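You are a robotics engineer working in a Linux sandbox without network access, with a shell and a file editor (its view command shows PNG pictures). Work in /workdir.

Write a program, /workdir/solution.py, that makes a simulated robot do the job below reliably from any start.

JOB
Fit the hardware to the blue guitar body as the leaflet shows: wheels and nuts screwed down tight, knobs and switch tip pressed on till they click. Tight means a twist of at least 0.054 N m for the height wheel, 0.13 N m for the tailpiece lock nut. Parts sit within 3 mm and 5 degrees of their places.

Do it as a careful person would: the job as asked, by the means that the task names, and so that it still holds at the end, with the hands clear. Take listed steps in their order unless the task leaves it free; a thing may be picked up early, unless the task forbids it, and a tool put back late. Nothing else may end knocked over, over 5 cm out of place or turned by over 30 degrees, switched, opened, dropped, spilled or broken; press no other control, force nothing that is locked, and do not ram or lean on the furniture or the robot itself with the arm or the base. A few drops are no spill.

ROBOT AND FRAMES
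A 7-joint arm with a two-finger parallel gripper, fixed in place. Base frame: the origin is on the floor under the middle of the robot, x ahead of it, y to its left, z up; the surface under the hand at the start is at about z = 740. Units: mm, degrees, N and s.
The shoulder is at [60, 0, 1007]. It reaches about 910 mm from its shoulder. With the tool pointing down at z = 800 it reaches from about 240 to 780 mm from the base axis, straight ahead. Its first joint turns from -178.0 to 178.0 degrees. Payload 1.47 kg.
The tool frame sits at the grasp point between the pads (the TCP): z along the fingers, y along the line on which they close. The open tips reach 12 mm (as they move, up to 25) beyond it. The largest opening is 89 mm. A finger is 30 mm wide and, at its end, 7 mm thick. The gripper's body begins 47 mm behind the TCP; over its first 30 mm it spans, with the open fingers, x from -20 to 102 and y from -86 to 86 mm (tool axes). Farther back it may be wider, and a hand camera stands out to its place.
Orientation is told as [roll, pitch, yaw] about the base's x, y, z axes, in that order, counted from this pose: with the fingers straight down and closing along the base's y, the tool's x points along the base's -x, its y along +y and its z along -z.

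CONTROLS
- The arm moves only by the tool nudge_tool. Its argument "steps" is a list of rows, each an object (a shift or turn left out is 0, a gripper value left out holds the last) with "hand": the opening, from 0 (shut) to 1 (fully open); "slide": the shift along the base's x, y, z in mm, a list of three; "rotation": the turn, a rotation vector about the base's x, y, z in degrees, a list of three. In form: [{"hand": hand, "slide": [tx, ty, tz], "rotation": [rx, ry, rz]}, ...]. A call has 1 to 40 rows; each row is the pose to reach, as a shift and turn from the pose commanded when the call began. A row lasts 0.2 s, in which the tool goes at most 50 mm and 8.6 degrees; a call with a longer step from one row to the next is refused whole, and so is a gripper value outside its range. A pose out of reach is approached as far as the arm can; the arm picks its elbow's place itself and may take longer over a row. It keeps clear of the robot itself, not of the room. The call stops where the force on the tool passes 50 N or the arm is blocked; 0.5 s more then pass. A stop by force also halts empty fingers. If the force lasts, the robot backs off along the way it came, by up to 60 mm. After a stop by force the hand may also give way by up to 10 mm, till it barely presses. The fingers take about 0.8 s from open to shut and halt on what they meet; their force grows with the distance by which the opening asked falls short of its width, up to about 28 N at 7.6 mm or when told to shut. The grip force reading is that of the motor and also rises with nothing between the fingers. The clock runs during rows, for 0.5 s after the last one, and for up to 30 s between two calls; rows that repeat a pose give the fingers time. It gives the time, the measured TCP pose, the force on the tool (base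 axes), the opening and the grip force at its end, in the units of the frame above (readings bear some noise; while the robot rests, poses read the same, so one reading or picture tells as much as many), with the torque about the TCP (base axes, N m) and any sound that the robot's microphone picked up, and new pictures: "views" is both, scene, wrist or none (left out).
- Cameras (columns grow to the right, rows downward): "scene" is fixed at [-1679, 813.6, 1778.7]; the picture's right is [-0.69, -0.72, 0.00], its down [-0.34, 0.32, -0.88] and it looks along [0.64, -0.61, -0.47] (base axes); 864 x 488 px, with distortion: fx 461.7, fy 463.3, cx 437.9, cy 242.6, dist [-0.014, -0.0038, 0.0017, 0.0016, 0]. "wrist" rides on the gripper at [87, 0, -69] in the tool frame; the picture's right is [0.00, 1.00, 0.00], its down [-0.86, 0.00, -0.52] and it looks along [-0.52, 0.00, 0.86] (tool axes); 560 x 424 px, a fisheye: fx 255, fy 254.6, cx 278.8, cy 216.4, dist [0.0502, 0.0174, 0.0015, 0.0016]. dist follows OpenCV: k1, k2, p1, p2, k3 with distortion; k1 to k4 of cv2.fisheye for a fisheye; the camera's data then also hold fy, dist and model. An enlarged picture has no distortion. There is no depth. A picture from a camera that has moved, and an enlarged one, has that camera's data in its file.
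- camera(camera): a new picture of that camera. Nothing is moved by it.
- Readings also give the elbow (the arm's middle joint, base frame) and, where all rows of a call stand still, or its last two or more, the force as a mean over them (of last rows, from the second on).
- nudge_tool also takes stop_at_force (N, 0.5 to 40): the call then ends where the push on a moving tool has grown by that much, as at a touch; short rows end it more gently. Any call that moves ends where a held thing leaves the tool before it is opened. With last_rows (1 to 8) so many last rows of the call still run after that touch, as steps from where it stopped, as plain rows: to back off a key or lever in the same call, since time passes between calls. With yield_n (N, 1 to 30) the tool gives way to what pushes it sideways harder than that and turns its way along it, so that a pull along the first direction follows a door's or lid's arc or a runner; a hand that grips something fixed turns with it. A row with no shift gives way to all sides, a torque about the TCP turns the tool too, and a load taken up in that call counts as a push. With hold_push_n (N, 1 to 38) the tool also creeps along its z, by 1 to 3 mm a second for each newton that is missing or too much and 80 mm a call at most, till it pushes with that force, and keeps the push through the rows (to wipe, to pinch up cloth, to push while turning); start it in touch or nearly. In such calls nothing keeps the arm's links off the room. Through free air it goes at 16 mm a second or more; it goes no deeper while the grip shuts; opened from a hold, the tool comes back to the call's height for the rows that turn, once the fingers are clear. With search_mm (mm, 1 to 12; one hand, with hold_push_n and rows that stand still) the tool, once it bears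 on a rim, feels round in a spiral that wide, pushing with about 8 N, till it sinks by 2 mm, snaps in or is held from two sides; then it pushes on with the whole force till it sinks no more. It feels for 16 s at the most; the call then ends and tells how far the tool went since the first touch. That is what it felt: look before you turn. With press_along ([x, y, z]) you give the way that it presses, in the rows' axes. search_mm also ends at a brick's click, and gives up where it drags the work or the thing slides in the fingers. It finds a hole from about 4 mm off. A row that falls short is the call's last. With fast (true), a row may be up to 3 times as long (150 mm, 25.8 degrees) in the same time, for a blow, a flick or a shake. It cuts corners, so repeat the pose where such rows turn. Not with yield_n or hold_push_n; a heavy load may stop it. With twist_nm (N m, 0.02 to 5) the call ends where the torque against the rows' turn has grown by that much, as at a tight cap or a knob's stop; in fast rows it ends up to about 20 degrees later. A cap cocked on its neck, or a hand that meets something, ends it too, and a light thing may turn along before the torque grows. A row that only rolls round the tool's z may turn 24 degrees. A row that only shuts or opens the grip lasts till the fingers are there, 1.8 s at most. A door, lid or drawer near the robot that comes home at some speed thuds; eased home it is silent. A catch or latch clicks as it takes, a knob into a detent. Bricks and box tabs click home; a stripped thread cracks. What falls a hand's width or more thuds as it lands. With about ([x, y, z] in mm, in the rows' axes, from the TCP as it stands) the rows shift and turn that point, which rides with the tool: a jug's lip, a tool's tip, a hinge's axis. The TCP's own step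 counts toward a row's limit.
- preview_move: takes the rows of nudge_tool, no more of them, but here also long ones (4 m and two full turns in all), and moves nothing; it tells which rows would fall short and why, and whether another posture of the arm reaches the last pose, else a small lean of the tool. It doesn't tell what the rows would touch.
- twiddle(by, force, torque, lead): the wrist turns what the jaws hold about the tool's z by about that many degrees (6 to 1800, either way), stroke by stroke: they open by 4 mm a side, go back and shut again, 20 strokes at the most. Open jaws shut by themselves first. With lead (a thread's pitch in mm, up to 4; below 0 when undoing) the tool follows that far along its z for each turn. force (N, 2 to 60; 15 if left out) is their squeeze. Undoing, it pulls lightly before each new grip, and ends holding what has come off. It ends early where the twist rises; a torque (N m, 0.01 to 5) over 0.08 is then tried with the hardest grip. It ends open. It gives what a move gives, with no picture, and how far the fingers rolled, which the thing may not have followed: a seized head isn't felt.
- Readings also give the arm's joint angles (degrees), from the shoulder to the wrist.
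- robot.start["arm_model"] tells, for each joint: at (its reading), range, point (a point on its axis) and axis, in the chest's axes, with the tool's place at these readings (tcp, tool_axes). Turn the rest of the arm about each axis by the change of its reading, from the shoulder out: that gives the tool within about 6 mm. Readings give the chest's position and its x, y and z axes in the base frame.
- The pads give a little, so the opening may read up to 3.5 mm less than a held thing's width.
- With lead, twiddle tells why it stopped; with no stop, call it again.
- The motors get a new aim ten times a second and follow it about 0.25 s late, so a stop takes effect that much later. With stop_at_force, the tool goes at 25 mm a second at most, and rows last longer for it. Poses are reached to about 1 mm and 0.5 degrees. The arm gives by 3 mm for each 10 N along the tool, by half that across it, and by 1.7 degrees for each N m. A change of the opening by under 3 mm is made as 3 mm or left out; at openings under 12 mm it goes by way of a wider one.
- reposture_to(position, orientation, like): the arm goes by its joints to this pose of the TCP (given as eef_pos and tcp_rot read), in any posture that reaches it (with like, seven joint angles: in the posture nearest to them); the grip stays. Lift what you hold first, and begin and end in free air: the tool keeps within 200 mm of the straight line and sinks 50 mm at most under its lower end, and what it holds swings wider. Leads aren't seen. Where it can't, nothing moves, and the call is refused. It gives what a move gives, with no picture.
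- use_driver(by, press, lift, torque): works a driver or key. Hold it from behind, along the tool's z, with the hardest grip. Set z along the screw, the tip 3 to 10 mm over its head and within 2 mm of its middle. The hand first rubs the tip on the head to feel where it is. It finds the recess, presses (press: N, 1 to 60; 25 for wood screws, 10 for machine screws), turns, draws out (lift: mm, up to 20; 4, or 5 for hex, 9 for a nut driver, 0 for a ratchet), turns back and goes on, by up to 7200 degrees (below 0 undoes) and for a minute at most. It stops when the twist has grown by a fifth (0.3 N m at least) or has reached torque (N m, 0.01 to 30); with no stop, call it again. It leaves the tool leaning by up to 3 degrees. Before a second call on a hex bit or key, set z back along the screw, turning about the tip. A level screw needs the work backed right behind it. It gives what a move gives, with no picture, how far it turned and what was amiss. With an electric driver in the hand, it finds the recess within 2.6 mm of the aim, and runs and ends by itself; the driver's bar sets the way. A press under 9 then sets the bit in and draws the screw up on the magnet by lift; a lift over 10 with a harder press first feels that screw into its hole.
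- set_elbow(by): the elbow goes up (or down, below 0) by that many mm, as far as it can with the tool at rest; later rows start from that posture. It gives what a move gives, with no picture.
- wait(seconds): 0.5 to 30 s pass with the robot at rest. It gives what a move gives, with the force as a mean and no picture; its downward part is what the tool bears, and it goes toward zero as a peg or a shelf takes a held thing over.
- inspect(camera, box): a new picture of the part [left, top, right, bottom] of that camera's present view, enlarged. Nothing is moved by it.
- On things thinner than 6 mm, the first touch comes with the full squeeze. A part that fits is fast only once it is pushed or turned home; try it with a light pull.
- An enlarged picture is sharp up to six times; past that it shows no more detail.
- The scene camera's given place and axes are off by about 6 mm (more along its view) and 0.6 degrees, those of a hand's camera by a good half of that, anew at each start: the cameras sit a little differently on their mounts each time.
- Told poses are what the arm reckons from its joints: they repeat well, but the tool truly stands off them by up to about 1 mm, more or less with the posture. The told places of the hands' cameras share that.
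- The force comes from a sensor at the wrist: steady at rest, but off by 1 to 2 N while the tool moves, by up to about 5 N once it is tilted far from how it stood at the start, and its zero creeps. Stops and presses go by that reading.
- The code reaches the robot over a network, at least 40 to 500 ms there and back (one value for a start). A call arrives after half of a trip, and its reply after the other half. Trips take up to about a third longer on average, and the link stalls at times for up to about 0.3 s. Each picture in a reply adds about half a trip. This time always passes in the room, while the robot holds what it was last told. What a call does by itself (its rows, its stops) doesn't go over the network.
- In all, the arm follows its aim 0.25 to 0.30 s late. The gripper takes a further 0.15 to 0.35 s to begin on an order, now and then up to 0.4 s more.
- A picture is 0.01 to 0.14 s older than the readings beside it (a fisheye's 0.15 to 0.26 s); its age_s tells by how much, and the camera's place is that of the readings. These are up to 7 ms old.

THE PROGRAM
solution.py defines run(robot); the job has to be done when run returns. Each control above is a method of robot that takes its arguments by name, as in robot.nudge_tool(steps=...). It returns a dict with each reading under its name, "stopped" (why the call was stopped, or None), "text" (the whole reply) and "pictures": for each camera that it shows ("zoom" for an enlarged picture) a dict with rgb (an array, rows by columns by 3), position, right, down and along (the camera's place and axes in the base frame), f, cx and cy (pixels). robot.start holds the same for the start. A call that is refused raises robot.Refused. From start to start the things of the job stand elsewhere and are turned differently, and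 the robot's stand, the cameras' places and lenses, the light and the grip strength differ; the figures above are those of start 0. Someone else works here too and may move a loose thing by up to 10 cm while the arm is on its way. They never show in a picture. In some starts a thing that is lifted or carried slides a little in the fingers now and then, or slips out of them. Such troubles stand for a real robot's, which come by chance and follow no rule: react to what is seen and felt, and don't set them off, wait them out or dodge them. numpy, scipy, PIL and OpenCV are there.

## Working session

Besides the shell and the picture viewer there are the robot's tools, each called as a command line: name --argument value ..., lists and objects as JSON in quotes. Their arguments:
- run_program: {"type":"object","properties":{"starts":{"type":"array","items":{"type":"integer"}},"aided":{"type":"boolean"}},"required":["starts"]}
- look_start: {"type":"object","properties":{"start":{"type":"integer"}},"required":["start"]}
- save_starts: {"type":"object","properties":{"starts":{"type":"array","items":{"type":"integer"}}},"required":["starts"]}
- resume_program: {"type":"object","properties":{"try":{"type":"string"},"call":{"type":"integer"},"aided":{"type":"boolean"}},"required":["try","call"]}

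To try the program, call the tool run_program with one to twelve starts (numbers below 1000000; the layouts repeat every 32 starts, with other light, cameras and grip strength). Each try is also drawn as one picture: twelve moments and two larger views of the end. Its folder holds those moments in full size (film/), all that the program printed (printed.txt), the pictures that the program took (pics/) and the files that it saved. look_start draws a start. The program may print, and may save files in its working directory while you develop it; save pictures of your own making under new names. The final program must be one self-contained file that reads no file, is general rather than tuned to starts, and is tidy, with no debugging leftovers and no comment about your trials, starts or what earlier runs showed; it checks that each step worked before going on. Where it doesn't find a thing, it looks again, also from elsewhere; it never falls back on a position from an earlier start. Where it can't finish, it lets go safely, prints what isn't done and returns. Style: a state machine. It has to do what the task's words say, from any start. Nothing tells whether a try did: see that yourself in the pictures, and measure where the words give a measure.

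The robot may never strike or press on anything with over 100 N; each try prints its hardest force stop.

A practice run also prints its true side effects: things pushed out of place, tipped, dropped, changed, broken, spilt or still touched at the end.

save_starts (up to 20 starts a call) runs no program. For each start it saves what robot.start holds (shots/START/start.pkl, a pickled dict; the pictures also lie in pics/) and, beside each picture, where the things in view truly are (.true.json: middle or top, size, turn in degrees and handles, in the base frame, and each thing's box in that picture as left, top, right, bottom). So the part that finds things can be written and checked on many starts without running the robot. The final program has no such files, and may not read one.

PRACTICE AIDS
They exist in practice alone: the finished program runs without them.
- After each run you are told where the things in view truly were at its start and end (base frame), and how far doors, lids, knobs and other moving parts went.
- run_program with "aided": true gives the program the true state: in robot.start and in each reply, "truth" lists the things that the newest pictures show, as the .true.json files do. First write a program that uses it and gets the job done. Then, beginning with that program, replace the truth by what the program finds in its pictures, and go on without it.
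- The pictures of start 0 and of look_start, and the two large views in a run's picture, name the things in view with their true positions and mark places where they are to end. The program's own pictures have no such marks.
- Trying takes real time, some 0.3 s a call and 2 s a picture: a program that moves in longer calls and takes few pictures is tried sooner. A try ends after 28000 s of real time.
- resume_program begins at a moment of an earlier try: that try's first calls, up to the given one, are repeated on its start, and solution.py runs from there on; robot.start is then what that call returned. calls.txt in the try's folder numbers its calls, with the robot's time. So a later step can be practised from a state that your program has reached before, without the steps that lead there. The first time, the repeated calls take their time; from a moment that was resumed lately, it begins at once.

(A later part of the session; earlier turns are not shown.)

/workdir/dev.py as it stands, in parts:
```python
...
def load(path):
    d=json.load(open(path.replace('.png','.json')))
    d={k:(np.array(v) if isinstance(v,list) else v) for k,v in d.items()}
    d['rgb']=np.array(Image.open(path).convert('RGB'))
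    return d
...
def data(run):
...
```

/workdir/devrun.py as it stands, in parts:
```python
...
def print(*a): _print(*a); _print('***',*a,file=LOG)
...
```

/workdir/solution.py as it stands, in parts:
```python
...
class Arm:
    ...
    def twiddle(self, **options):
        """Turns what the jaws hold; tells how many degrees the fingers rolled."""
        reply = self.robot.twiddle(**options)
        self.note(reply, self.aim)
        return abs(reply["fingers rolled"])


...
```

```bash
cd /workdir && cat src/c_vision.py src/i_find.py
```

```text
# ---------------------------------------------------------------- pictures and edge fitting


def sample(image, uv):
    """Values of an image at an array of pixel positions."""
    flat = np.asarray(uv, np.float32).reshape(-1, 2)
    padded = np.vstack([flat, np.zeros((-len(flat) % 512 + 512, 2), np.float32)]).reshape(-1, 512, 2)
    values = cv2.remap(image, padded, None, cv2.INTER_LINEAR, borderMode=cv2.BORDER_CONSTANT)
    return values.reshape(-1, *image.shape[2:])[:len(flat)].reshape(*uv.shape[:-1], *image.shape[2:])


class View:
    """An enlarged picture (a pinhole one) with its camera, and where its edges are."""

    def __init__(self, picture, seat, mount, opening):
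        self.rgb = np.ascontiguousarray(picture["rgb"])
        self.f, self.centre = picture["f"], np.array([picture["cx"], picture["cy"]])
        axes = np.array([picture["right"], picture["down"], picture["along"]]).T
        self.told = Pose(picture["position"], Rotation.from_matrix(axes).as_matrix())
        self.camera, self.tool, self.opening = self.told @ mount, self.told @ seat.inverse(), opening
        self.tensors = {}

    def project(self, points):
        q = self.camera.local(points)
        return self.centre + self.f * q[..., :2] / np.maximum(q[..., 2:], 1.0)

    def on_level(self, uv, z):
        """Where the rays through pixels meet the level z."""
        flat = (np.asarray(uv, float) - self.centre) / self.f
        rays = np.concatenate([flat, np.ones_like(flat[..., :1])], -1) @ self.camera.R.T
        return self.camera.p + rays * (z - self.camera.p[2]) / np.minimum(rays[..., 2:], -1e-3)

    def scale(self, point):
        """Pixels for each millimetre at a point."""
        return self.f / max(self.camera.local(point)[2], 1.0)

    def shows(self, uv):
        return ((uv > 3) & (uv < np.subtract(self.rgb.shape[1::-1], 4))).all(-1)

    def behind_hand(self, points):
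        return behind_hand(self.tool.local(points), self.tool.local(self.camera.p), self.opening)

    def tensor(self, blur):
        """Colour gradients as (xx - yy, 2 xy), in units of the weakest edge that counts."""
        if blur not in self.tensors:
            image = cv2.GaussianBlur(np.sqrt(self.rgb.astype(np.float32) + 12), (0, 0), blur)
            gx, gy = (cv2.Sobel(image, cv2.CV_32F, *d) * blur / 8 for d in ((1, 0), (0, 1)))
            floor = 3.0 * math.sqrt(np.percentile((gx * gx + gy * gy).sum(2)[::3, ::3], 35)) + 0.1
            self.tensors[blur] = np.dstack([(gx * gx - gy * gy).sum(2), 2 * (gx * gy).sum(2)]) / floor ** 2
        return self.tensors[blur]

    def contrast(self, uv, normal, blur):
        """Strength of the edge across the given normals at pixels."""
        t = sample(self.tensor(blur), uv)
        nx, ny = normal[..., 0], normal[..., 1]
        along = t[..., 0] * (nx * nx - ny * ny) + t[..., 1] * 2 * nx * ny
        return np.sqrt(np.maximum(3 * along - 2 * np.hypot(t[..., 0], t[..., 1]), 0))


def projected_edges(edges, pose, view):
    """The edge points that would show if nothing stood before them, with their pixels, normals there and weights."""
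    sight = unit(pose.local(view.camera.p) - edges.point)
    a, b, end_on = (np.einsum("ij,ij->i", sight, v) for v in (edges.face1, edges.face2, edges.tangent))
    weight = np.where(a * b < 0, 1.0, edges.crease * (np.minimum(a, b) > 0.12)) * (np.abs(end_on) < 0.96)
    index = np.flatnonzero(weight)
    points = pose @ edges.point[index]
    uv = view.project(points)
    along = view.project(points + 0.2 * edges.tangent[index] @ pose.R.T) - uv
    return points, uv, unit(along[:, ::-1] * [1, -1]), weight[index]


def match_edges(edges, pose, view, reach, hidden=None, shift=(0, 0)):
    """For each edge point that shows: where it is, its normal in the picture, and the way to the best edge near it."""
    points, uv, normal, weight = projected_edges(edges, pose, view)
    uv = uv + shift
    keep = view.shows(uv)
    if hidden is not None and keep.any():
        keep[keep] = ~hidden(points[keep], view)
    points, uv, normal, weight = points[keep], uv[keep], normal[keep], weight[keep]
    scale = view.scale(points.mean(0)) if len(points) else 1.0
    span = max(reach * scale, 2.5)
    blur = 1.2 if span < 14 else 2.4
    steps = np.linspace(-span, span, 2 * int(span / blur * 1.3 + 1) + 1)
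    strength = view.contrast(uv[:, None] + steps[:, None] * normal[:, None], normal[:, None], blur)
    left, mid, right = strength[:, :-2], strength[:, 1:-1], strength[:, 2:]
    merit = (mid >= left) * (mid > right) * mid ** 2 / (mid ** 2 + 1.5) * (1 + 0.1 * np.log1p(mid))
    merit *= 1 - 0.6 * np.abs(steps[1:-1]) / span
    rows, best = np.arange(len(points)), merit.argmax(1)
    l, m, r = left[rows, best], mid[rows, best], right[rows, best]
    gap = steps[best + 1] + (steps[1] - steps[0]) * np.clip(0.5 * (l - r) / (l - 2 * m + r - 1e-9), -0.5, 0.5)
    found = (merit[rows, best] > 0) * m ** 2 / (m ** 2 + 1.5)
    return points, normal, gap, found, weight, scale


def edge_equations(points, normal, view, about):
    """How each gap closes as the shape moves (shift, turn about a point) and as the camera does."""
    q = view.camera.local(points)
    pull = np.column_stack([normal, -(normal * q[:, :2]).sum(1) / q[:, 2]]) * view.f / q[:, 2:]
    world = pull @ view.camera.R.T
    return np.hstack([world, np.cross(points - about, world)]), -np.hstack([pull, np.cross(q, pull)])


def trust(gap, found, weight, reach, scale):
    """Weights of matched edges, such that stray ones count for little."""
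    spread = max(0.35 * reach * scale, 0.7)
    return weight * found / (1 + (gap / spread) ** 2) ** 2 / spread ** 2


def fit_pose(edges, pose, views, reaches, slack, hidden=None, axes=np.eye(3)):
    """Moves a shape till its edges lie on those in the views.

    slack: how far (mm along, degrees about the given axes) the shape is thought to be from where it starts.
    """
    prior, both = pose, np.kron(np.eye(2), axes)
    stiffness = both @ np.diag(8 / np.r_[slack[:3], np.radians(slack[3:])] ** 2) @ both.T
    for reach in reaches:
        H, g = stiffness.copy(), stiffness @ np.r_[prior.p - pose.p, np.radians(turn_vector(prior.R @ pose.R.T))]
        for view in views:
            points, normal, gap, found, weight, scale = match_edges(edges, pose, view, reach, hidden)
            J = edge_equations(points, normal, view, pose.p)[0]
            w = trust(gap, found, weight, reach, scale)
            H += J.T @ (J * w[:, None])
            g += J.T @ (w * gap)
        step = np.linalg.solve(H, g)
        pose = Pose(pose.p + step[:3], spin(step[3:]) @ pose.R)
    return pose


def agreement(edges, pose, views, hidden=None, within=0.3):
    """The share of a shape's visible edges that the views show, and how many points that rests on."""
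    good = total = 0.0
    for view in views:
        _, _, gap, found, weight, scale = match_edges(edges, pose, view, 3 * within, hidden)
        good += (weight * np.minimum(1.25 * found, 1) / (1 + (gap / max(within * scale, 1.0)) ** 4)).sum()
        total += weight.sum()
    return good / (total + 5), total


class EdgeMap:
    """Where a view has edges in each of eight directions, in hundredths on a coarse grid. Known edges count neither way."""

    EVEN = 0.45

    def __init__(self, view, cell, span, known=()):
        self.view, self.cell, self.span = view, cell, span
        t = view.tensor(1.2)
        size = 2 * np.hypot(t[..., 0], t[..., 1])
        maps = []
        for a in np.arange(8) * np.pi / 4:
            power = np.maximum(3 * (t[..., 0] * math.cos(a) + t[..., 1] * math.sin(a)) - size, 0)
            found = cv2.dilate(power / (power + 1.5), np.ones((cell + 1,) * 2, np.uint8))[::cell, ::cell]
            maps.append(cv2.GaussianBlur(found, (0, 0), 0.6) - self.EVEN)
        self.maps = np.rint(100 * np.array(maps)).astype(np.int8)
        for edges, pose in known:
            self.discount(edges, pose)
        padded = np.pad(self.maps, ((0, 0), (2 * span,) * 2, (2 * span,) * 2))
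        self.windows = np.lib.stride_tricks.sliding_window_view(padded, (2 * span + 1,) * 2, (1, 2))

    def places(self, edges, pose, border):
        """Direction, row, column and weight of the edge points that face the view and lie in it or its border."""
        points, uv, normal, weight = projected_edges(edges, pose, self.view)
        column, row = np.rint(uv / self.cell).astype(int).T + border
        keep = (np.minimum(row, column) >= 0) & (row < self.maps.shape[1] + 2 * border) & (column < self.maps.shape[2] + 2 * border)
        direction = np.rint(np.arctan2(normal[:, 1], normal[:, 0]) * 8 / np.pi).astype(int) % 8
        return direction[keep], row[keep], column[keep], weight[keep], points[keep]

    def discount(self, edges, pose):
        direction, row, column, _, points = self.places(edges, pose, 0)
        if len(points):
            mask = np.zeros(self.maps.shape, np.uint8)
            for nearby in (-1, 0, 1):
                mask[(direction + nearby) % 8, row, column] = 1
            radius = 1 + round(2.0 * self.view.scale(points.mean(0)) / self.cell)
            mask = np.array([cv2.dilate(m, np.ones((2 * radius + 1,) * 2, np.uint8)) for m in mask])
            self.maps[mask > 0] = np.minimum(self.maps[mask > 0], 0)

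    def scores(self, edges, pose, hidden=None):
        """How well a shape's edges are met, for each shift by whole cells."""
        direction, row, column, weight, points = self.places(edges, pose, self.span)
        if hidden is not None:
            weight = weight * ~hidden(points, self.view)
        return np.einsum("i,ijk->jk", weight.astype(np.float32), self.windows[direction, row, column])

    def best_shift(self, edges, pose, hidden=None):
        """The shift in pixels that lays a shape best on the edges."""
        scores = self.scores(edges, pose, hidden)
        return (np.array(np.unravel_index(scores.argmax(), scores.shape))[::-1] - self.span) * self.cell


# ---------------------------------------------------------------- telling the parts

GRID = 2.0
SMALL = 20.0


def unexplained(world, view, middle, half, on_body):
    """The places round a point of the board's frame where a view shows edges that nothing known accounts for."""
    relief = world.relief()
    u, v = (np.arange(m - half, m + half, GRID) for m in middle)
    local = level(np.dstack(np.meshgrid(u, v)).reshape(-1, 2))
    points = world.board @ local
    ground = world.ground().at(points)
    points[:, 2] = ground + 3
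    uv = view.project(points)
    limit = np.maximum(ground if on_body else 0, world.board.p[2]) + 1
    free = view.shows(uv) & (relief.at(points, 2) < limit)
    along, back = world.leaflet.local(points)[:, :2].T
    free &= (np.abs(along) > LEAFLET_HALF + 10) | (back < -6)
    free[free] = ~behind(relief)(points[free], view)
    free = cv2.erode(free.reshape(len(v), len(u)).astype(np.uint8), np.ones((5, 5), np.uint8), borderValue=1)
    strength = sample(EdgeMap(view, 2, 0, [(BOARD_EDGES, world.board)]).maps.max(0).astype(np.float32), uv / 2)
    marks = free * ((strength > 20) & (local[:, 1] > BENCH_FRONT + 1)).reshape(free.shape)
    return points[without_lines(marks).ravel() > 0]


def without_lines(marks):
    """A mask without its thin lines. Small outlines are filled first, so that a faint part stays."""
    filled = cv2.morphologyEx(marks, cv2.MORPH_CLOSE, cv2.getStructuringElement(cv2.MORPH_ELLIPSE, (9, 9)), borderValue=0)
    marks, filled = (cv2.morphologyEx(mask, cv2.MORPH_OPEN, np.ones((3, 3), np.uint8), borderValue=0) for mask in (marks, filled))
    _, labels, boxes, _ = cv2.connectedComponentsWithStats(filled)
    return np.where(boxes[labels, 2:4].max(-1) * GRID < 2 * SMALL, filled, marks)


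def likeliest_cluster(points):
    """Of the groups of points that hang together, the middle and radius of the one most like a part; or None."""
    if len(points) == 0:
        return None
    cells = np.rint((points[:, :2] - points[:, :2].min(0)) / GRID).astype(int)
    image = np.zeros(cells.max(0) + 1, np.uint8)
    image[tuple(cells.T)] = 1
    count, labels = cv2.connectedComponents(cv2.dilate(image, np.ones((3, 3), np.uint8)))
    best = (0, None)
    for label in range(1, count):
        group = points[labels[tuple(cells.T)] == label]
        middle, radius = cv2.minEnclosingCircle(group[:, :2].astype(np.float32))
        rank = min(len(group), 2 * radius ** 2) * (1 if radius < 62 else 0.001)
        if radius >= 62:
            middle, radius = group[plan_distance(group[:, :2], middle).argmax(), :2], 50
        if len(group) > 10 and rank > best[0]:
            best = (rank, (np.array([*middle, np.median(group[:, 2])]), radius))
    return best[1]


def resting_axes(kind, slopes):
    """The ways a part may lie; one that is not round lies on a face, level or on one of the slopes (rotations)."""
    if kind.round:
        return [turn(heading(a), tilt) for tilt in np.arange(9) * 22.5
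                for a in np.linspace(0, 360, 1 + int(23 * math.sin(math.radians(tilt))), endpoint=False)]
    sweeps = ((0, 180), (90, 180)) if kind in REVERSIBLE else ((0, 180), (90, 360), (180, 180))
    return [slope @ turn(Z, yaw) @ turn(Y, roll)
            for slope in slopes for roll, sweep in sweeps for yaw in np.arange(0, sweep, 200 / kind.half[1])]


def slopes_near(world, spot, radius):
    """Level, and the tilts of a thing that leans on an edge of the board or on what stands on the body."""
    local = world.board.local(spot)
    if local[2] > BOARD_HEIGHT:
        return [np.eye(3)] + [turn(heading(a), 16) for a in range(0, 360, 60)]
    downhill = [world.board.R[:, k] * np.sign(local[k]) for k in (0, 1) if abs(abs(local[k]) - BOARD_HALF[k]) < radius]
    return [np.eye(3)] + [turn(np.cross(Z, way), tilt) for way in downhill for tilt in (12, 24, 36)]


def looks_yellow(kind, pose, views):
    colours = []
    for view in views:
        points, centre = projected_edges(kind.edges, pose, view)[0], pose @ kind.middle
        uv = view.project(centre + 0.85 * (points - centre))
        colours.append(sample(view.rgb, uv[view.shows(uv)]).astype(float))
    red, _, blue = np.vstack([*colours, np.zeros((1, 3))]).T
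    return np.percentile((red - blue) / (red + blue + 20), 70) > 0.23


def match(kind, pose, views, hidden):
    """The share of a part's edges that views show, and the length of edge that this rests on."""
    share, count = agreement(kind.edges, pose, views, hidden, 0.25 + kind.radius / 200)
    return share, count * kind.pitch / len(views)


def settle(world, kind, pose, views, hidden):
    """A part at a pose that fits the views: the right way up if either will do, and level if it nearly is."""
    outward = unit((pose.p - world.board.p) * [1, 1, 0])
    if kind in REVERSIBLE and pose.axis @ (Z + 0.4 * outward) < 0:
        pose = pose.turned(turn(pose.R[:, 1], 180), pose @ kind.middle)
    centre = pose @ kind.middle
    rise = world.ground().at(centre) + TIP_LYING_HEIGHT - centre[2]
    if kind is SWITCH_TIP and abs(angle(pose.axis, Z) - TIP_LYING_TILT) < 9 and abs(rise) < 1.5:
        pose = pose.turned(turn(np.cross(Z, pose.axis), TIP_LYING_TILT - angle(pose.axis, Z)), centre).shifted(Z * rise)
    if angle(pose.axis, Z) < 6:
        pose = pose.turned(swing(pose.axis, Z), pose @ kind.middle)
        pose = fit_pose(kind.edges, pose, views, (0.7, 0.5, 0.5), (2, 2, 2, 0.01, 0.01, 2), hidden)
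    return Part(kind, pose, fresh=True)


def refine(kind, pose, views, hidden):
    reaches = [min(reach, max(kind.radius / 6, 2)) for reach in (4, 4, 3, 3, 2, 2, 1.2, 1.2, 0.7, 0.5, 0.5)]
    return fit_pose(kind.edges, pose, views, reaches, (4, 4, 4, 15, 15, 15), hidden)


def recognise(world, views, spot, reach, shapes):
    """The part, of one of the shapes, that views show within reach of a spot; or None."""
    ground, hidden = world.ground(), behind(world.relief(pins=False))
    levels = np.r_[ground.at(ball(spot, 14)), world.relief().at(spot)]
    spot = np.array([*spot[:2], (levels.min() + levels.max()) / 2])
    across, up = np.linspace(-reach, reach, 41), np.linspace(-1, 1, 15) * (np.ptp(levels) / 2 + 1.5)
    offsets = np.stack(np.meshgrid(across, across, up), -1).reshape(-1, 3)
    maps, lookups = [], []
    for view in views:
        cells = np.rint((view.project(spot + offsets) - view.project(spot)) / 4).astype(int)
        maps.append(EdgeMap(view, 4, np.abs(cells).max(), [(BOARD_EDGES, world.board)]))
        lookups.append((cells + maps[-1].span) @ [1, 2 * maps[-1].span + 1])
    best = (0, None, None)
    for kinds in shapes:
        kind, guesses, tried = kinds[0], [], []
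        for R in resting_axes(kind, slopes_near(world, spot, kind.radius)):
            pose = Pose(spot - R @ kind.middle - Z * ((kind.hull - kind.middle) @ R[2]).min(), R)
            scores = sum(m.scores(kind.edges, pose).ravel()[lookup] for m, lookup in zip(maps, lookups))
            guesses.append((scores.max(), pose.shifted(offsets[scores.argmax()])))
        for _, pose in sorted(guesses, key=lambda guess: -guess[0])[:60]:
            if sum(angle(pose.axis, axis) < 50 for axis in tried) > 3:
                continue
            tried.append(pose.axis)
            pose = refine(kind, pose, views, hidden)
            share, length = match(kind, pose, views, hidden)
            merit = (share - 0.3) * length * (0.7 if kind is BRIDGE and pose.axis[2] < -0.5 else 1)
            taken = any(part.kind.distance(part.pose.local(pose @ kind.middle)) < 0 for part in world.parts)
            if merit > best[0] and share > 0.45 and not taken and ground.clearance(pose @ kind.hull) > -3.5:
                named = [k for k in kinds if k.yellow == looks_yellow(kind, pose, views)]
                best = (merit, named[0], pose) if named else best
    merit, kind, pose = best
    return settle(world, kind, pose, views, hidden) if kind and merit > 1.2 * kind.radius else None


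def follow(edges, pose, view, search, slack, hidden, axes=np.eye(3)):
    """Fits a shape to one view, first looking for it up to search mm aside. Gives its pose and the share of edges met."""
    scale = view.scale(pose.p)
    shift = EdgeMap(view, 3, math.ceil(search * scale / 3)).best_shift(edges, pose, hidden)
    guess = pose.shifted(view.on_level(view.project(pose.p) + shift, pose.p[2]) - pose.p)
    fits = [fit_pose(edges, start, [view], (1.5, 1.2, 0.8, 0.5, 0.5), slack, hidden, axes) for start in (pose, guess)]
    shares = [agreement(edges, fit, [view], hidden, 0.35)[0] for fit in fits]
    better = int(shares[1] > 1.15 * shares[0])
    return fits[better], shares[better]
```

```bash
cd /workdir && ls runs/ | tail -20; ls runs/027_start104 | head -30; for s in 96 99 104; do echo "== $s"; grep -n -e twiddle -e tightness -e SCREW -e lowered -e '\*\*\*' -e '!!' runs/027_start$s/log.txt | sed 's/the twist at the wrist rose to the torque asked for/TQ/' | cut -c1-170 | head -70; done
```

```text
026_start68
026_start69
026_start70
026_start71
026_start73
026_start74
026_start75
026_start79
027_start100
027_start103
027_start104
027_start105
027_start107
027_start109
027_start110
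027_start111
027_start96
027_start97
027_start98
027_start99
calls.txt
ckpt.pkl
data.pkl
film
film.png
log.txt
pics
printed.txt
solution.py
== 96
24:  lowered 0.34 room 23.00 [ 0.7 -0.7  0.3]
35:  lowered 0.81 room 22.50 [ 0.5 -0.3  0.1]
46:  lowered 3.23 room 16.50 [ 0.6 -0.7  0.6]
47:[215 561s] SCREW height wheel
48:  twiddle 3.00 1.17 None 1060.00
49:  twiddle 2.17 0.60 TQ 380.00
50:  twiddle 1.36 0.60 TQ 1.00
51:  tightness -0.02 [(np.float64(-0.9), np.float64(0.05)), (np.float64(-2.1), np.float64(0.03)), (np.float64(-3.2), np.float64(0.03)), (np.float64(-4.4), np.float64(0.02
62:  lowered 3.15 room 16.50 [ 0.7 -0.9 -0.4]
63:[258 747s] SCREW height wheel
64:  twiddle 3.00 1.11 None 1050.00
65:  twiddle 2.08 0.52 TQ 396.00
66:  twiddle 1.24 0.52 TQ 1.00
94:  lowered 7.29 room 15.00 [ 0.5 -0.3  0. ]
105:  lowered 7.03 room 9.00 [ 0.  -0.6  2.6]
116:  lowered 24.73 room 6.50 [ 0.3 -0.5  0.8]
117:[489 1394s] SCREW lock nut
118:  twiddle 3.00 21.79 None 1060.00
119:  twiddle 3.00 18.85 None 1060.00
120:  twiddle 1.00 18.79 TQ 63.00
121:  twiddle 1.00 18.75 TQ 47.00
122:  twiddle 1.00 18.72 TQ 47.00
123:  twiddle 1.00 18.69 TQ 47.00
124:  twiddle 1.00 18.66 TQ 47.00
125:  twiddle 1.00 18.64 TQ 47.00
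126:  twiddle 1.00 18.51 TQ 340.00
127:  twiddle 1.00 18.50 None 277.00
128:  tightness 0.06 [(np.float64(-1.0), np.float64(0.08)), (np.float64(-2.2), np.float64(0.1)), (np.float64(-3.3), np.float64(0.14)), (np.float64(-4.3), np.float64(0.16)
129:*** Trouble in SCREW: the lock nut does not come tight
133:[527 1770s] SCREW lock nut
134:  twiddle 1.00 18.53 TQ 1.00
135:  twiddle 1.00 18.53 TQ 1.00
136:  tightness -0.01 [(np.float64(-1.0), np.float64(0.11)), (np.float64(-2.2), np.float64(0.14)), (np.float64(-3.5), np.float64(0.19))] 28.40
147:  lowered 24.81 room 7.00 [-0.4 -0.4  0.7]
148:[561 1858s] SCREW lock nut
149:  twiddle 3.00 21.90 None 1050.00
150:  twiddle 3.00 18.98 None 1050.00
151:  twiddle 1.00 18.87 TQ 83.00
152:  twiddle 1.00 18.87 TQ 1.00
163:  lowered -14.34 room 10.00 [-0.5  0.3 -1.2]
174:  lowered -15.04 room 10.50 [-0.7  0.5 -0.9]
185:  lowered 6.60 room 0.00 [-0.7  0.8 -0.1]
188:*** The pickup ring does not sit at its place
191:*** Trouble in SHOVE: there is no room to take the pickup ring
195:*** Trouble in SHOVE: there is no room to take the pickup ring
199:*** Trouble in SHOVE: there is no room to take the pickup ring
203:*** Trouble in SHOVE: there is no room to take the pickup ring
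207:*** Trouble in SHOVE: there is no room to take the pickup ring
211:*** Not done: the pickup ring at (11, 0) on the body
212:*** Not done: the pickup ring at (-91, 0) on the body
213:*** Not done: the amber knob at (71, -88) on the body
214:*** Not done: the amber knob at (123, -76) on the body
215:*** Not done: the black knob at (101, -128) on the body
216:*** Not done: the black knob at (153, -112) on the body
217:*** Not done: the switch ring at (-111, 84) on the body
218:*** Not done: the switch tip at (-111, 84) on the body
== 99
24:  lowered 0.25 room 23.00 [-0.1  0.1  0.4]
35:  lowered 0.25 room 22.50 [-0.2  0.2  0.7]
48:  lowered 1.53 room 15.00 [0.  0.6 0.5]
49:[259 774s] SCREW height wheel
50:  twiddle 2.69 0 None 968.00
51:  twiddle 1.00 0 TQ 188.00
52:  twiddle 1.00 0 TQ 252.00
53:  twiddle 1.00 0 TQ 1.00
54:  tightness 0.02 [(np.float64(-0.7), np.float64(0.22))] 26.30
66:  lowered 13.76 room 16.50 [-1.6  3.2  0.5]
67:[306 991s] SCREW height wheel
68:  !! 309 stopped: the grip shut on nothing
69:  twiddle 3.00 13.76 the grip shut on nothing 0.00
70:  !! 311 stopped: the jaws are shut, and hold nothing
71:  twiddle 3.00 13.76 the jaws are shut, and hold nothing 0.00
72:  !! 313 stopped: the jaws are shut, and hold nothing
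73:  twiddle 3.00 13.76 the jaws are shut, and hold nothing 0.00
74:  !! 315 stopped: the jaws are shut, and hold nothing
75:  twiddle 3.00 13.76 the jaws are shut, and hold nothing 0.00
76:  !! 317 stopped: the jaws are shut, and hold nothing
77:  twiddle 3.00 13.76 the jaws are shut, and hold nothing 0.00
78:  !! 319 stopped: the jaws are shut, and hold nothing
79:  twiddle 3.00 13.76 the jaws are shut, and hold nothing 0.00
80:  !! 321 stopped: the jaws are shut, and hold nothing
81:  twiddle 3.00 13.76 the jaws are shut, and hold nothing 0.00
82:  !! 323 stopped: the jaws are shut, and hold nothing
83:  twiddle 3.00 13.76 the jaws are shut, and hold nothing 0.00
84:  !! 325 stopped: the jaws are shut, and hold nothing
85:  twiddle 3.00 13.76 the jaws are shut, and hold nothing 0.00
86:  !! 327 stopped: the jaws are shut, and hold nothing
87:  twiddle 3.00 13.76 the jaws are shut, and hold nothing 0.00
88:*** Trouble in SCREW: the height wheel does not come tight
92:*** The height wheel does not sit at its place
103:  lowered 1.67 room 17.00 [1.1 1.4 0. ]
104:[363 1112s] SCREW height wheel
105:  twiddle 2.89 0.00 None 1041.00
106:  twiddle 1.00 0 None 360.00
107:  twiddle 1.00 0 TQ 45.00
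108:  twiddle 1.00 0 TQ 1.00
119:  lowered 9.26 room 15.50 [0.  0.6 0.7]
130:  lowered 7.67 room 9.50 [-0.3  0.4  0.3]
141:  lowered 24.82 room 7.00 [0.4 0.8 1. ]
142:[441 1416s] SCREW lock nut
143:  twiddle 3.00 21.87 None 1060.00
144:  twiddle 3.00 18.93 None 1060.00
145:  twiddle 1.00 18.82 TQ 93.00
146:  twiddle 1.00 18.65 TQ 193.00
147:  twiddle 1.00 18.56 TQ 222.00
148:  twiddle 1.00 18.51 None 300.00
149:  twiddle 1.00 18.51 TQ 1.00
150:  twiddle 1.00 18.51 TQ 1.00
151:  tightness -0.04 [(np.float64(-1.2), np.float64(0.08)), (np.float64(-2.3), np.float64(0.12)), (np.float64(-3.4), np.float64(0.13)), (np.float64(-4.4), np.float64(0.1
168:  lowered 24.16 room 6.50 [0.7 0.2 0.8]
169:[506 1883s] SCREW lock nut
170:  twiddle 3.00 21.25 None 1050.00
171:  twiddle 3.00 18.58 None 1050.00
172:  twiddle 1.00 18.56 TQ 84.00
173:  twiddle 1.00 18.50 TQ 334.00
174:  twiddle 1.00 18.50 TQ 241.00
175:  twiddle 1.00 18.50 TQ 278.00
176:  twiddle 1.00 18.50 TQ 333.00
177:  twiddle 1.00 18.50 TQ 45.00
178:  twiddle 1.00 18.50 TQ 127.00
179:  twiddle 1.00 18.50 TQ 128.00
180:*** Trouble in SCREW: the lock nut does not come tight
184:*** The lock nut does not sit at its place
189:*** Trouble in PICK: the hand did not come away freely (stopped in row 4: the force on the tool changed by as much as was asked; the commanded pose now lies on the ro
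192:*** Trouble in SEARCH: no lock nut is to be seen
195:*** Trouble in SEARCH: no lock nut is to be seen
197:*** Not done: the lock nut at (99, -41) on the body
== 104
24:  lowered 1.32 room 22.50 [ 0.1 -0.5  2.6]
35:  lowered 0.37 room 23.00 [ 0.5 -0.5 -0.1]
46:  lowered 1.86 room 16.50 [-0.5 -0.4 -2.2]
47:[231 636s] SCREW height wheel
48:  twiddle 3.00 0.03 None 1060.00
49:  twiddle 1.00 0.00 None 360.00
50:  twiddle 1.00 0 TQ 1.00
51:  twiddle 1.00 0 TQ 1.00
52:  tightness -0.01 [(np.float64(-1.2), np.float64(0.02)), (np.float64(-2.4), np.float64(0.02)), (np.float64(-3.7), np.float64(-0.03)), (np.float64(-4.9), np.float64(-0.
63:  lowered 3.12 room 16.00 [ 0.1 -0.4  0.2]
64:[275 825s] SCREW height wheel
65:  twiddle 3.00 1.07 None 1050.00
66:  twiddle 2.03 0.50 TQ 394.00
67:  twiddle 1.21 0.50 TQ 1.00
78:  lowered 8.17 room 15.50 [ 1.7 -0.1  2.2]
84:*** Trouble in PICK: the fingers met something on their way to the bridge
89:*** Trouble in PICK: the fingers met something on their way to the bridge
94:*** Trouble in PICK: the fingers met something on their way to the bridge
104:  lowered 6.79 room 9.50 [0.8 0.3 0.4]
115:  lowered 24.78 room 6.50 [1.  0.  0.3]
116:[393 1185s] SCREW lock nut
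117:  twiddle 3.00 21.83 None 1060.00
118:  twiddle 3.00 18.89 None 1060.00
119:  twiddle 1.00 18.83 TQ 54.00
120:  twiddle 1.00 18.82 TQ 11.00
121:  tightness -0.02 [(np.float64(-1.4), np.float64(0.09)), (np.float64(-2.3), np.float64(0.05)), (np.float64(-3.8), np.float64(0.06)), (np.float64(-4.8), np.float64(0.0
138:  lowered 24.56 room 7.00 [ 1.3  0.5 -0.1]
139:[448 1445s] SCREW lock nut
140:  twiddle 3.00 21.65 None 1050.00
141:  twiddle 3.00 18.73 None 1050.00
142:  twiddle 1.00 18.68 TQ 83.00
143:  twiddle 1.00 18.60 TQ 153.00
144:  twiddle 1.00 18.60 TQ 1.00
167:  lowered -14.83 room 10.50 [ 1.   0.2 -1.4]
187:  lowered -14.75 room 10.50 [ 1.1  0.1 -1.4]
198:  lowered 6.36 room 0.00 [1.2 0.  0.1]
209:  lowered 0.29 room 6.50 [1.2 0.2 2. ]
220:  lowered 4.65 room 6.00 [0.9 0.4 0.7]
223:  !! 659 heard: snap
235:  lowered 3.30 room 6.00 [1.4 0.9 0.8]
238:  !! 687 heard: snap
250:  lowered 3.50 room 6.00 [0.8 0.8 0.2]
253:  !! 715 heard: snap
265:  lowered 2.28 room 5.00 [0.8 0.7 1.9]
268:  !! 743 heard: snap
280:  lowered 2.08 room 1.00 [0.8 0.5 0.4]
295:  lowered 15.68 room 3.50 [3.9 0.4 0.9]
303:*** The switch tip does not sit at its place
321:  lowered 16.46 room 7.50 [0.7 1.7 0.5]
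324:  !! 898 heard: snap
```

```bash
cd /workdir && grep -n twiddle runs/027_start96/calls.txt | head -30; sed -n 205,222p runs/027_start96/calls.txt | cut -c1-250; cat runs/027_start96/printed.txt | head; ls runs/014* runs/018* ; grep -l -i "twist" runs/01[4-9]*/printed.txt
```

```text
218:218 626.9 s twiddle
220:220 668.6 s twiddle
222:222 683.2 s twiddle
261:261 813.3 s twiddle
263:263 855.0 s twiddle
265:265 868.0 s twiddle
492:492 1459.1 s twiddle
494:494 1527.3 s twiddle
496:496 1547.3 s twiddle
498:498 1565.4 s twiddle
500:500 1581.2 s twiddle
502:502 1597.0 s twiddle
504:504 1612.7 s twiddle
506:506 1628.6 s twiddle
508:508 1682.4 s twiddle
510:510 1745.9 s twiddle
533:533 1794.7 s twiddle
535:535 1807.7 s twiddle
564:564 1923.8 s twiddle
566:566 1991.5 s twiddle
568:568 2011.4 s twiddle
570:570 2026.8 s twiddle
205 539.8 s nudge_tool
206 541.4 s nudge_tool
207 544.7 s nudge_tool
208 548.1 s nudge_tool
209 549.1 s set_elbow
210 549.3 s inspect
211 551.2 s nudge_tool
212 554.4 s nudge_tool
213 556.2 s nudge_tool
214 559.0 s nudge_tool
215 560.9 s nudge_tool
216 562.6 s nudge_tool
217 564.5 s nudge_tool
218 626.9 s twiddle
219 632.2 s nudge_tool
220 668.6 s twiddle
221 670.5 s nudge_tool
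222 683.2 s twiddle
Trouble in SCREW: the lock nut does not come tight
The pickup ring does not sit at its place
Trouble in SHOVE: there is no room to take the pickup ring
Trouble in SHOVE: there is no room to take the pickup ring
Trouble in SHOVE: there is no room to take the pickup ring
Trouble in SHOVE: there is no room to take the pickup ring
Trouble in SHOVE: there is no room to take the pickup ring
Not done: the pickup ring at (11, 0) on the body
Not done: the pickup ring at (-91, 0) on the body
Not done: the amber knob at (71, -88) on the body
runs/014_start12:
calls.txt
data.pkl
film
film.png
pics
printed.txt
solution.py

runs/018_start12:
calls.txt
data.pkl
film
film.png
pics
printed.txt
solution.py
runs/014_start12/printed.txt
runs/018_start12/printed.txt
```

```bash
cd /workdir && grep -i -B1 -A3 "twi" runs/014_start12/printed.txt | cut -c1-260 | head -70; ls *.py | tr '\n' ' '
```

```text
[55.37 37.01  2.5 ]
twiddle | p [54.73 36.87 26.26] F [0.4 0.6 0.3] T [-0.08  0.06 -0.01] w 27.6 0.1 | None | mean force: [0.39, 0.69, 0.15] / fingers rolled: 720.0 / strokes: 6
[55.29 37.33  0.9 ]
twiddle | p [54.23 36.57 24.96] F [0.1 0.7 0.3] T [-0.11  0.03 -0.01] w 26.8 0.1 | the twist at the wrist rose to the torque asked for | mean force: [0.28, 0.71, 0.26] / fingers rolled: 439.0 / strokes: 5 / stopped: the twist at the wrist rose to the torque as
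[54.92 36.59 -0.4 ]
twiddle | p [53.83 36.97 24.96] F [0.2 0.6 0.1] T [-0.09  0.03  0.  ] w 25.6 0.1 | the twist at the wrist rose to the torque asked for | mean force: [0.32, 0.68, 0.04] / fingers rolled: 43.0 / strokes: 2 / stopped: the twist at the wrist rose to the torque ask
[54.2  36.42 -0.4 ]
twiddle | p [53.93 37.17 24.96] F [0.1 0.4 0. ] T [-0.07  0.03 -0.01] w 25.6 0.1 | the twist at the wrist rose to the torque asked for | mean force: [0.18, 0.61, -0.28] / fingers rolled: 47.0 / strokes: 2 / stopped: the twist at the wrist rose to the torque as
[54.18 36.52 -0.4 ]
released | p [53.93 37.07 24.96] F [ 0.2  0.7 -0.1] T [-0.12  0.04 -0.01] w 33.6 0.2 | None | mean force: [0.16, 0.53, -0.03] / joints allow a turn about the tool's z of: [100.0, -250.0]
after [54.17 36.59 -0.64]
base.py cal1.py cal2.py cal3.py cal4.py cal5.py cal6.py dev.py devck.py devrun.py devs.py devv.py ed.py mech.py p_close.py p_collect.py p_full.py p_m0.py p_m1.py p_survey.py solution.py st.py t_blob.py t_cal.py t_model.py t_ov.py t_over.py t_plan.py t_rec.py t_x.py t_zone.py 
```

```bash
cd /workdir && python3 - <<'E'
import pickle
d=pickle.load(open('runs/027_start104/data.pkl','rb'))
for t in d['truth']:
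    if 'wheel' in t['name'] or 'nut' in t['name']: print({k:v for k,v in t.items() if k!='box'})
E
sed -n 228,242p runs/027_start104/calls.txt; sed -n 390,402p runs/027_start104/calls.txt
```

```text
{'name': 'height wheel', 'centre': [460.0, 50.0, 764.0], 'size': [18.0, 18.0, 7.0], 'yaw': -45.0, 'tilt': 0, 'foot_top_z': [761.0, 768.0]}
{'name': 'tailpiece lock nut', 'centre': [412.0, 64.0, 758.0], 'size': [17.0, 17.0, 11.0], 'yaw': -155.0, 'tilt': 0, 'foot_top_z': [753.0, 764.0]}
{'name': 'height wheel', 'centre': [499.0, 11.0, 764.0], 'size': [18.0, 18.0, 7.0], 'yaw': -45.0, 'tilt': 0, 'foot_top_z': [761.0, 768.0]}
{'name': 'tailpiece lock nut', 'centre': [456.0, -32.0, 745.0], 'size': [17.0, 17.0, 11.0], 'yaw': -118.0, 'tilt': 0, 'foot_top_z': [740.0, 751.0]}
{'name': 'height wheel', 'centre': [460.0, 50.0, 765.0], 'size': [18.0, 18.0, 7.0], 'yaw': -45.0, 'tilt': 2, 'foot_top_z': [761.0, 769.0]}
{'name': 'height wheel', 'centre': [461.0, 51.0, 797.0], 'size': [18.0, 18.0, 7.0], 'yaw': -45.0, 'tilt': 2, 'foot_top_z': [793.0, 801.0]}
{'name': 'height wheel', 'centre': [419.0, 321.0, 837.0], 'size': [18.0, 18.0, 7.0], 'yaw': -37.0, 'tilt': 3, 'foot_top_z': [833.0, 841.0]}
{'name': 'height wheel', 'centre': [419.0, 321.0, 820.0], 'size': [18.0, 18.0, 7.0], 'yaw': -37.0, 'tilt': 3, 'foot_top_z': [816.0, 824.0]}
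{'name': 'height wheel', 'centre': [419.0, 321.0, 817.0], 'size': [18.0, 18.0, 7.0], 'yaw': -37.0, 'tilt': 3, 'foot_top_z': [813.0, 821.0]}
{'name': 'height wheel', 'centre': [419.0, 321.0, 803.0], 'size': [18.0, 18.0, 7.0], 'yaw': -45.0, 'tilt': 0, 'foot_top_z': [800.0, 807.0]}
{'name': 'height wheel', 'centre': [419.0, 321.0, 801.0], 'size': [18.0, 18.0, 7.0], 'yaw': -34.0, 'tilt': 0, 'foot_top_z': [797.0, 804.0]}
{'name': 'height wheel', 'centre': [499.0, 11.0, 797.0], 'size': [18.0, 18.0, 7.0], 'yaw': -45.0, 'tilt': 0, 'foot_top_z': [793.0, 800.0]}
{'name': 'height wheel', 'centre': [366.0, 269.0, 837.0], 'size': [18.0, 18.0, 7.0], 'yaw': -27.0, 'tilt': 0, 'foot_top_z': [833.0, 840.0]}
{'name': 'height wheel', 'centre': [366.0, 269.0, 819.0], 'size': [18.0, 18.0, 7.0], 'yaw': -26.0, 'tilt': 0, 'foot_top_z': [816.0, 823.0]}
{'name': 'height wheel', 'centre': [366.0, 269.0, 816.0], 'size': [18.0, 18.0, 7.0], 'yaw': -26.0, 'tilt': 0, 'foot_top_z': [812.0, 819.0]}
{'name': 'height wheel', 'centre': [366.0, 269.0, 803.0], 'size': [18.0, 18.0, 7.0], 'yaw': -26.0, 'tilt': 0, 'foot_top_z': [800.0, 807.0]}
{'name': 'height wheel', 'centre': [366.0, 269.0, 801.0], 'size': [18.0, 18.0, 7.0], 'yaw': -26.0, 'tilt': 0, 'foot_top_z': [797.0, 804.0]}
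{'name': 'tailpiece lock nut', 'centre': [412.0, 65.0, 759.0], 'size': [17.0, 17.0, 11.0], 'yaw': -154.0, 'tilt': 1, 'foot_top_z': [753.0, 764.0]}
{'name': 'tailpiece lock nut', 'centre': [412.0, 64.0, 791.0], 'size': [17.0, 17.0, 11.0], 'yaw': -154.0, 'tilt': 1, 'foot_top_z': [785.0, 797.0]}
{'name': 'tailpiece lock nut', 'centre': [452.0, 293.0, 845.0], 'size': [17.0, 17.0, 11.0], 'yaw': -140.0, 'tilt': 0, 'foot_top_z': [839.0, 850.0]}
{'name': 'tailpiece lock nut', 'centre': [453.0, 293.0, 844.0], 'size': [17.0, 17.0, 11.0], 'yaw': -164.0, 'tilt': 0, 'foot_top_z': [839.0, 850.0]}
{'name': 'tailpiece lock nut', 'centre': [453.0, 293.0, 829.0], 'size': [17.0, 17.0, 11.0], 'yaw': -164.0, 'tilt': 0, 'foot_top_z': [823.0, 835.0]}
{'name': 'tailpiece lock nut', 'centre': [453.0, 293.0, 827.0], 'size': [17.0, 17.0, 11.0], 'yaw': -162.0, 'tilt': 0, 'foot_top_z': [822.0, 833.0]}
{'name': 'tailpiece lock nut', 'centre': [453.0, 293.0, 824.0], 'size': [17.0, 17.0, 11.0], 'yaw': -146.0, 'tilt': 0, 'foot_top_z': [819.0, 830.0]}
{'name': 'tailpiece lock nut', 'centre': [453.0, 293.0, 821.0], 'size': [17.0, 17.0, 11.0], 'yaw': 176.0, 'tilt': 0, 'foot_top_z': [816.0, 827.0]}
{'name': 'tailpiece lock nut', 'centre': [456.0, -31.0, 746.0], 'size': [17.0, 17.0, 11.0], 'yaw': -118.0, 'tilt': 0, 'foot_top_z': [740.0, 751.0]}
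{'name': 'tailpiece lock nut', 'centre': [456.0, -31.0, 778.0], 'size': [17.0, 17.0, 11.0], 'yaw': -118.0, 'tilt': 0, 'foot_top_z': [772.0, 783.0]}
{'name': 'tailpiece lock nut', 'centre': [592.0, 81.0, 791.0], 'size': [17.0, 17.0, 11.0], 'yaw': -151.0, 'tilt': 0, 'foot_top_z': [785.0, 796.0]}
{'name': 'tailpiece lock nut', 'centre': [593.0, 81.0, 761.0], 'size': [17.0, 17.0, 11.0], 'yaw': -151.0, 'tilt': 0, 'foot_top_z': [756.0, 767.0]}
{'name': 'tailpiece lock nut', 'centre': [593.0, 81.0, 758.0], 'size': [17.0, 17.0, 11.0], 'yaw': -151.0, 'tilt': 0, 'foot_top_z': [753.0, 764.0]}
{'name': 'tailpiece lock nut', 'centre': [593.0, 82.0, 759.0], 'size': [17.0, 17.0, 11.0], 'yaw': -151.0, 'tilt': 0, 'foot_top_z': [753.0, 764.0]}
{'name': 'tailpiece lock nut', 'centre': [593.0, 81.0, 791.0], 'size': [17.0, 17.0, 11.0], 'yaw': -151.0, 'tilt': 0, 'foot_top_z': [785.0, 796.0]}
{'name': 'tailpiece lock nut', 'centre': [395.0, 235.0, 845.0], 'size': [17.0, 17.0, 11.0], 'yaw': -119.0, 'tilt': 1, 'foot_top_z': [839.0, 850.0]}
{'name': 'tailpiece lock nut', 'centre': [395.0, 234.0, 845.0], 'size': [17.0, 17.0, 11.0], 'yaw': -144.0, 'tilt': 0, 'foot_top_z': [839.0, 850.0]}
{'name': 'tailpiece lock nut', 'centre': [394.0, 234.0, 829.0], 'size': [17.0, 17.0, 11.0], 'yaw': -144.0, 'tilt': 0, 'foot_top_z': [824.0, 835.0]}
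{'name': 'tailpiece lock nut', 'centre': [453.0, 292.0, 821.0], 'size': [17.0, 17.0, 11.0], 'yaw': 175.0, 'tilt': 0, 'foot_top_z': [816.0, 827.0]}
{'name': 'tailpiece lock nut', 'centre': [395.0, 235.0, 827.0], 'size': [17.0, 17.0, 11.0], 'yaw': -141.0, 'tilt': 0, 'foot_top_z': [822.0, 833.0]}
{'name': 'height wheel', 'centre': [366.0, 268.0, 801.0], 'size': [18.0, 18.0, 7.0], 'yaw': -26.0, 'tilt': 0, 'foot_top_z': [797.0, 804.0]}
{'name': 'tailpiece lock nut', 'centre': [395.0, 235.0, 824.0], 'size': [17.0, 17.0, 11.0], 'yaw': -111.0, 'tilt': 0, 'foot_top_z': [819.0, 830.0]}
{'name': 'tailpiece lock nut', 'centre': [395.0, 235.0, 822.0], 'size': [17.0, 17.0, 11.0], 'yaw': -87.0, 'tilt': 0, 'foot_top_z': [816.0, 827.0]}
{'name': 'tailpiece lock nut', 'centre': [395.0, 235.0, 821.0], 'size': [17.0, 17.0, 11.0], 'yaw': -168.0, 'tilt': 0, 'foot_top_z': [816.0, 827.0]}
{'name': 'height wheel', 'centre': [367.0, 269.0, 801.0], 'size': [18.0, 18.0, 7.0], 'yaw': -26.0, 'tilt': 0, 'foot_top_z': [797.0, 804.0]}
228 627.8 s nudge_tool
229 630.9 s nudge_tool
230 633.0 s nudge_tool
231 636.0 s nudge_tool
232 637.5 s nudge_tool
233 639.0 s nudge_tool
234 701.4 s twiddle
235 706.7 s nudge_tool
236 734.3 s twiddle
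237 735.4 s nudge_tool
238 747.6 s twiddle
239 748.8 s nudge_tool
240 761.0 s twiddle
241 762.3 s nudge_tool
242 764.2 s nudge_tool
390 1179.6 s nudge_tool
391 1181.2 s nudge_tool
392 1183.3 s nudge_tool
393 1184.8 s nudge_tool
394 1186.5 s nudge_tool
395 1188.0 s nudge_tool
396 1251.5 s twiddle
397 1256.9 s nudge_tool
398 1318.9 s twiddle
399 1324.2 s nudge_tool
400 1339.3 s twiddle
401 1340.6 s nudge_tool
402 1353.2 s twiddle
```

```bash
cd /workdir
cat > x_tight.py <<'E'
import numpy as np
def run(robot):
    s=robot.start; wheel=s['eef_pos'][2]<833; name='height wheel' if wheel else 'tailpiece lock nut'; W=17.7 if wheel else 16.7
    p0=np.array(s['eef_pos']); last=[s]
    def yaw():
        r=robot.camera(camera='wrist'); ts=[t for t in r['truth'] if t['name']==name]
        t=min(ts,key=lambda t:np.linalg.norm(np.array(t['centre'])[:2]-p0[:2])); return t['yaw'],t['foot_top_z'][0]
    def tq(n=6):
        return np.mean([robot.wait(seconds=0.5)['wrist_torque'][2] for _ in range(n)])
    def tw(tag,**k):
        r=robot.twiddle(**k); last[0]=r
        print(tag,k,'rolled',r.get('fingers rolled'),'strokes',r.get('strokes'),(r['stopped'] or '')[:60],[l for l in r['text'].splitlines() if l.startswith('heard')],'yaw',yaw(),'rot',r['tcp_rot'][2],'j7',r['joint angles'][6],'p',np.round(np.array(r['eef_pos'])-p0,1),'t',r['time'])
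        return r
    print('wheel' if wheel else 'nut',yaw(),s['joint angles'])
    r=tw('down',by=1080,lead=.6 if wheel else 1.,force=15,torque=.05); print(r['text'])
    if not wheel: tw('down',by=900,lead=1.,force=15,torque=.05)
    for _ in range(3):
        if tw('down',by=360,lead=.2 if wheel else .6,force=15,torque=.05)['stopped']: break
    tw('undo',by=-30,lead=-0.02,force=15)
    robot.nudge_tool(steps=[{'hand':(W+8)/88.9}]*4)
    print('zero',tq(10))
    r=robot.nudge_tool(steps=[{'hand':0}]*5); print('gripped',tq(),r['finger_force'],yaw()); y0=r['tcp_rot'][2]
    for k in range(22):
        r=robot.nudge_tool(steps=[{'rotation':[0,0,-1.5]},{'rotation':[0,0,-3]}]); t=tq(4)
        print(' roll %.1f now %.2f mean %.3f'%((r['tcp_rot'][2]-y0+180)%360-180,r['wrist_torque'][2],t),yaw(),r['contact_force'])
        if abs(t)>(.1 if wheel else .2): break
    robot.nudge_tool(steps=[{'hand':(W+8)/88.9}]*4); print('open',yaw())
    tw('undo',by=-40,lead=-0.02,force=28)
    for T in ([.05,.05,.07,.085,.085,.11,.14,.14,.18,.25,.35,.5] if wheel else [.08,.13,.16,.19,.19,.19,.23,.27,.33,.4,.5,.7]):
        tw('level',by=90,lead=.02,force=15,torque=T)
E
cp x_tight.py solution.py
```

```text
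(no output)
```

resume_program --try "027_start104" --call 233 --aided true

```text
start 104: the program ran to its end; ended at 1023 s after 144 calls; force stops 0; side effects: none; picture: runs/028_start104/film.png
truly, at the start (base frame, mm): gold humbucker middle [119.0, 756.0, 763.0], turned -87.0 degrees; pickup ring middle [68.0, 619.0, 764.0], turned -45.0 degrees; black humbucker middle [243.0, 668.0, 766.0], turned -1.0 degrees; pickup ring middle [124.0, 563.0, 764.0], turned -45.0 degrees; saddle bridge middle [21.0, 395.0, 747.0], turned 47.0 degrees; tailpiece middle [-30.0, 515.0, 758.0], turned -70.0 degrees; tailpiece spacer middle [501.0, 91.0, 765.0], turned -45.0 degrees; tailpiece spacer middle [540.0, 52.0, 765.0], turned -45.0 degrees; switch ring middle [566.0, -21.0, 762.0], turned -45.0 degrees; height wheel middle [460.0, 50.0, 764.0], turned -45.0 degrees; tailpiece lock nut middle [412.0, 64.0, 758.0], turned -155.0 degrees; height wheel middle [499.0, 11.0, 764.0], turned -45.0 degrees; tailpiece lock nut middle [456.0, -32.0, 745.0], turned -118.0 degrees; amber speed knob middle [670.0, 177.0, 760.0], turned 45.0 degrees; amber speed knob middle [553.0, 129.0, 760.0], turned -56.0 degrees; black speed knob middle [617.0, 151.0, 760.0], turned 103.0 degrees
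truly, at the end (base frame, mm): gold humbucker middle [118.0, 757.0, 762.0], turned -86.0 degrees; pickup ring middle [68.0, 619.0, 764.0], turned -45.0 degrees; black humbucker middle [243.0, 668.0, 766.0], turned -1.0 degrees; pickup ring middle [125.0, 563.0, 764.0], turned -45.0 degrees; saddle bridge middle [21.0, 395.0, 747.0], turned 47.0 degrees; tailpiece middle [-30.0, 515.0, 758.0], turned -70.0 degrees; tailpiece spacer middle [453.0, 293.0, 801.0], turned -61.0 degrees; tailpiece spacer middle [395.0, 235.0, 801.0], turned -38.0 degrees; switch ring middle [566.0, -21.0, 762.0], turned -45.0 degrees; height wheel middle [419.0, 321.0, 801.0], turned -37.0 degrees; amber speed knob middle [553.0, 129.0, 760.0], turned -56.0 degrees; black speed knob middle [552.0, 198.0, 760.0], turned -149.0 degrees; guitar body middle [354.0, 332.0, 788.0], turned -45.0 degrees; body work board middle [354.0, 333.0, 752.0], turned -45.0 degrees; guitar hardware leaflet middle [639.0, 488.0, 873.0], turned -50.0 degrees; flannel middle [341.0, 741.0, 760.0], its own corners [[265.0, 810.0, 741.0], [300.0, 689.0, 742.0], [432.0, 657.0, 754.0], [322.0, 859.0, 741.0]], 30% lying open
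8 (-38.0, 797.0) [0.0, 0.0, 0.2]
open (-37.0, 797.0)
undo {'by': -40, 'lead': -0.02, 'force': 28} rolled -40.0 strokes 1  [] yaw (-11.0, 797.0) rot 145.2 j7 78.3 p [ 1.4 -1.6 -1.5] t 863.0
level {'by': 90, 'lead': 0.02, 'force': 15, 'torque': 0.05} rolled 1.0 strokes 2 the twist at the wrist rose to the torque asked for [] yaw (-24.0, 797.0) rot 134.2 j7 89.0 p [ 1.1 -1.8 -1.5] t 875.5
level {'by': 90, 'lead': 0.02, 'force': 15, 'torque': 0.05} rolled 1.0 strokes 2 the twist at the wrist rose to the torque asked for [] yaw (-27.0, 797.0) rot 132.2 j7 90.8 p [ 1.1 -1.8 -1.5] t 887.8
level {'by': 90, 'lead': 0.02, 'force': 15, 'torque': 0.07} rolled 1.0 strokes 2 the twist at the wrist rose to the torque asked for [] yaw (-30.0, 797.0) rot 128.6 j7 94.2 p [ 1.1 -2.  -1.6] t 900.2
level {'by': 90, 'lead': 0.02, 'force': 15, 'torque': 0.085} rolled 2.0 strokes 2 the twist at the wrist rose to the torque asked for [] yaw (-34.0, 797.0) rot 124.1 j7 98.7 p [ 0.9 -1.9 -1.6] t 912.2
level {'by': 90, 'lead': 0.02, 'force': 15, 'torque': 0.085} rolled 1.0 strokes 2 the twist at the wrist rose to the torque asked for [] yaw (-37.0, 797.0) rot 119.4 j7 103.3 p [ 0.5 -1.3 -1.7] t 924.3
level {'by': 90, 'lead': 0.02, 'force': 15, 'torque': 0.11} rolled 1.0 strokes 2 the twist at the wrist rose to the torque asked for [] yaw (-37.0, 797.0) rot 117.1 j7 105.4 p [ 0.8 -1.8 -1.7] t 936.4
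level {'by': 90, 'lead': 0.02, 'force': 15, 'torque': 0.14} rolled 1.0 strokes 2 the twist at the wrist rose to the torque asked for [] yaw (-37.0, 797.0) rot 115.0 j7 107.2 p [ 1.  -2.1 -1.6] t 948.4
level {'by': 90, 'lead': 0.02, 'force': 15, 'torque': 0.14} rolled 1.0 strokes 2 the twist at the wrist rose to the torque asked for [] yaw (-37.0, 797.0) rot 114.0 j7 108.3 p [ 1.2 -2.5 -1.7] t 960.7
level {'by': 90, 'lead': 0.02, 'force': 15, 'torque': 0.18} rolled 1.0 strokes 2 the twist at the wrist rose to the torque asked for [] yaw (-37.0, 797.0) rot 111.8 j7 110.4 p [ 1.4 -3.  -1.6] t 973.1
level {'by': 90, 'lead': 0.02, 'force': 15, 'torque': 0.25} rolled 44.0 strokes 2 the twist at the wrist rose to the torque asked for [] yaw (-37.0, 797.0) rot 116.9 j7 105.5 p [ 1.6 -2.9 -1.3] t 988.0
level {'by': 90, 'lead': 0.02, 'force': 15, 'torque': 0.35} rolled 90.0 strokes 2  [] yaw (-37.0, 797.0) rot 87.5 j7 134.7 p [ 0.1 -0.1 -1.7] t 1001.8
level {'by': 90, 'lead': 0.02, 'force': 15, 'torque': 0.5} rolled 90.0 strokes 2  [] yaw (-37.0, 797.0) rot 117.8 j7 105.4 p [ 0.1 -0.3 -1.2] t 1022.9
```

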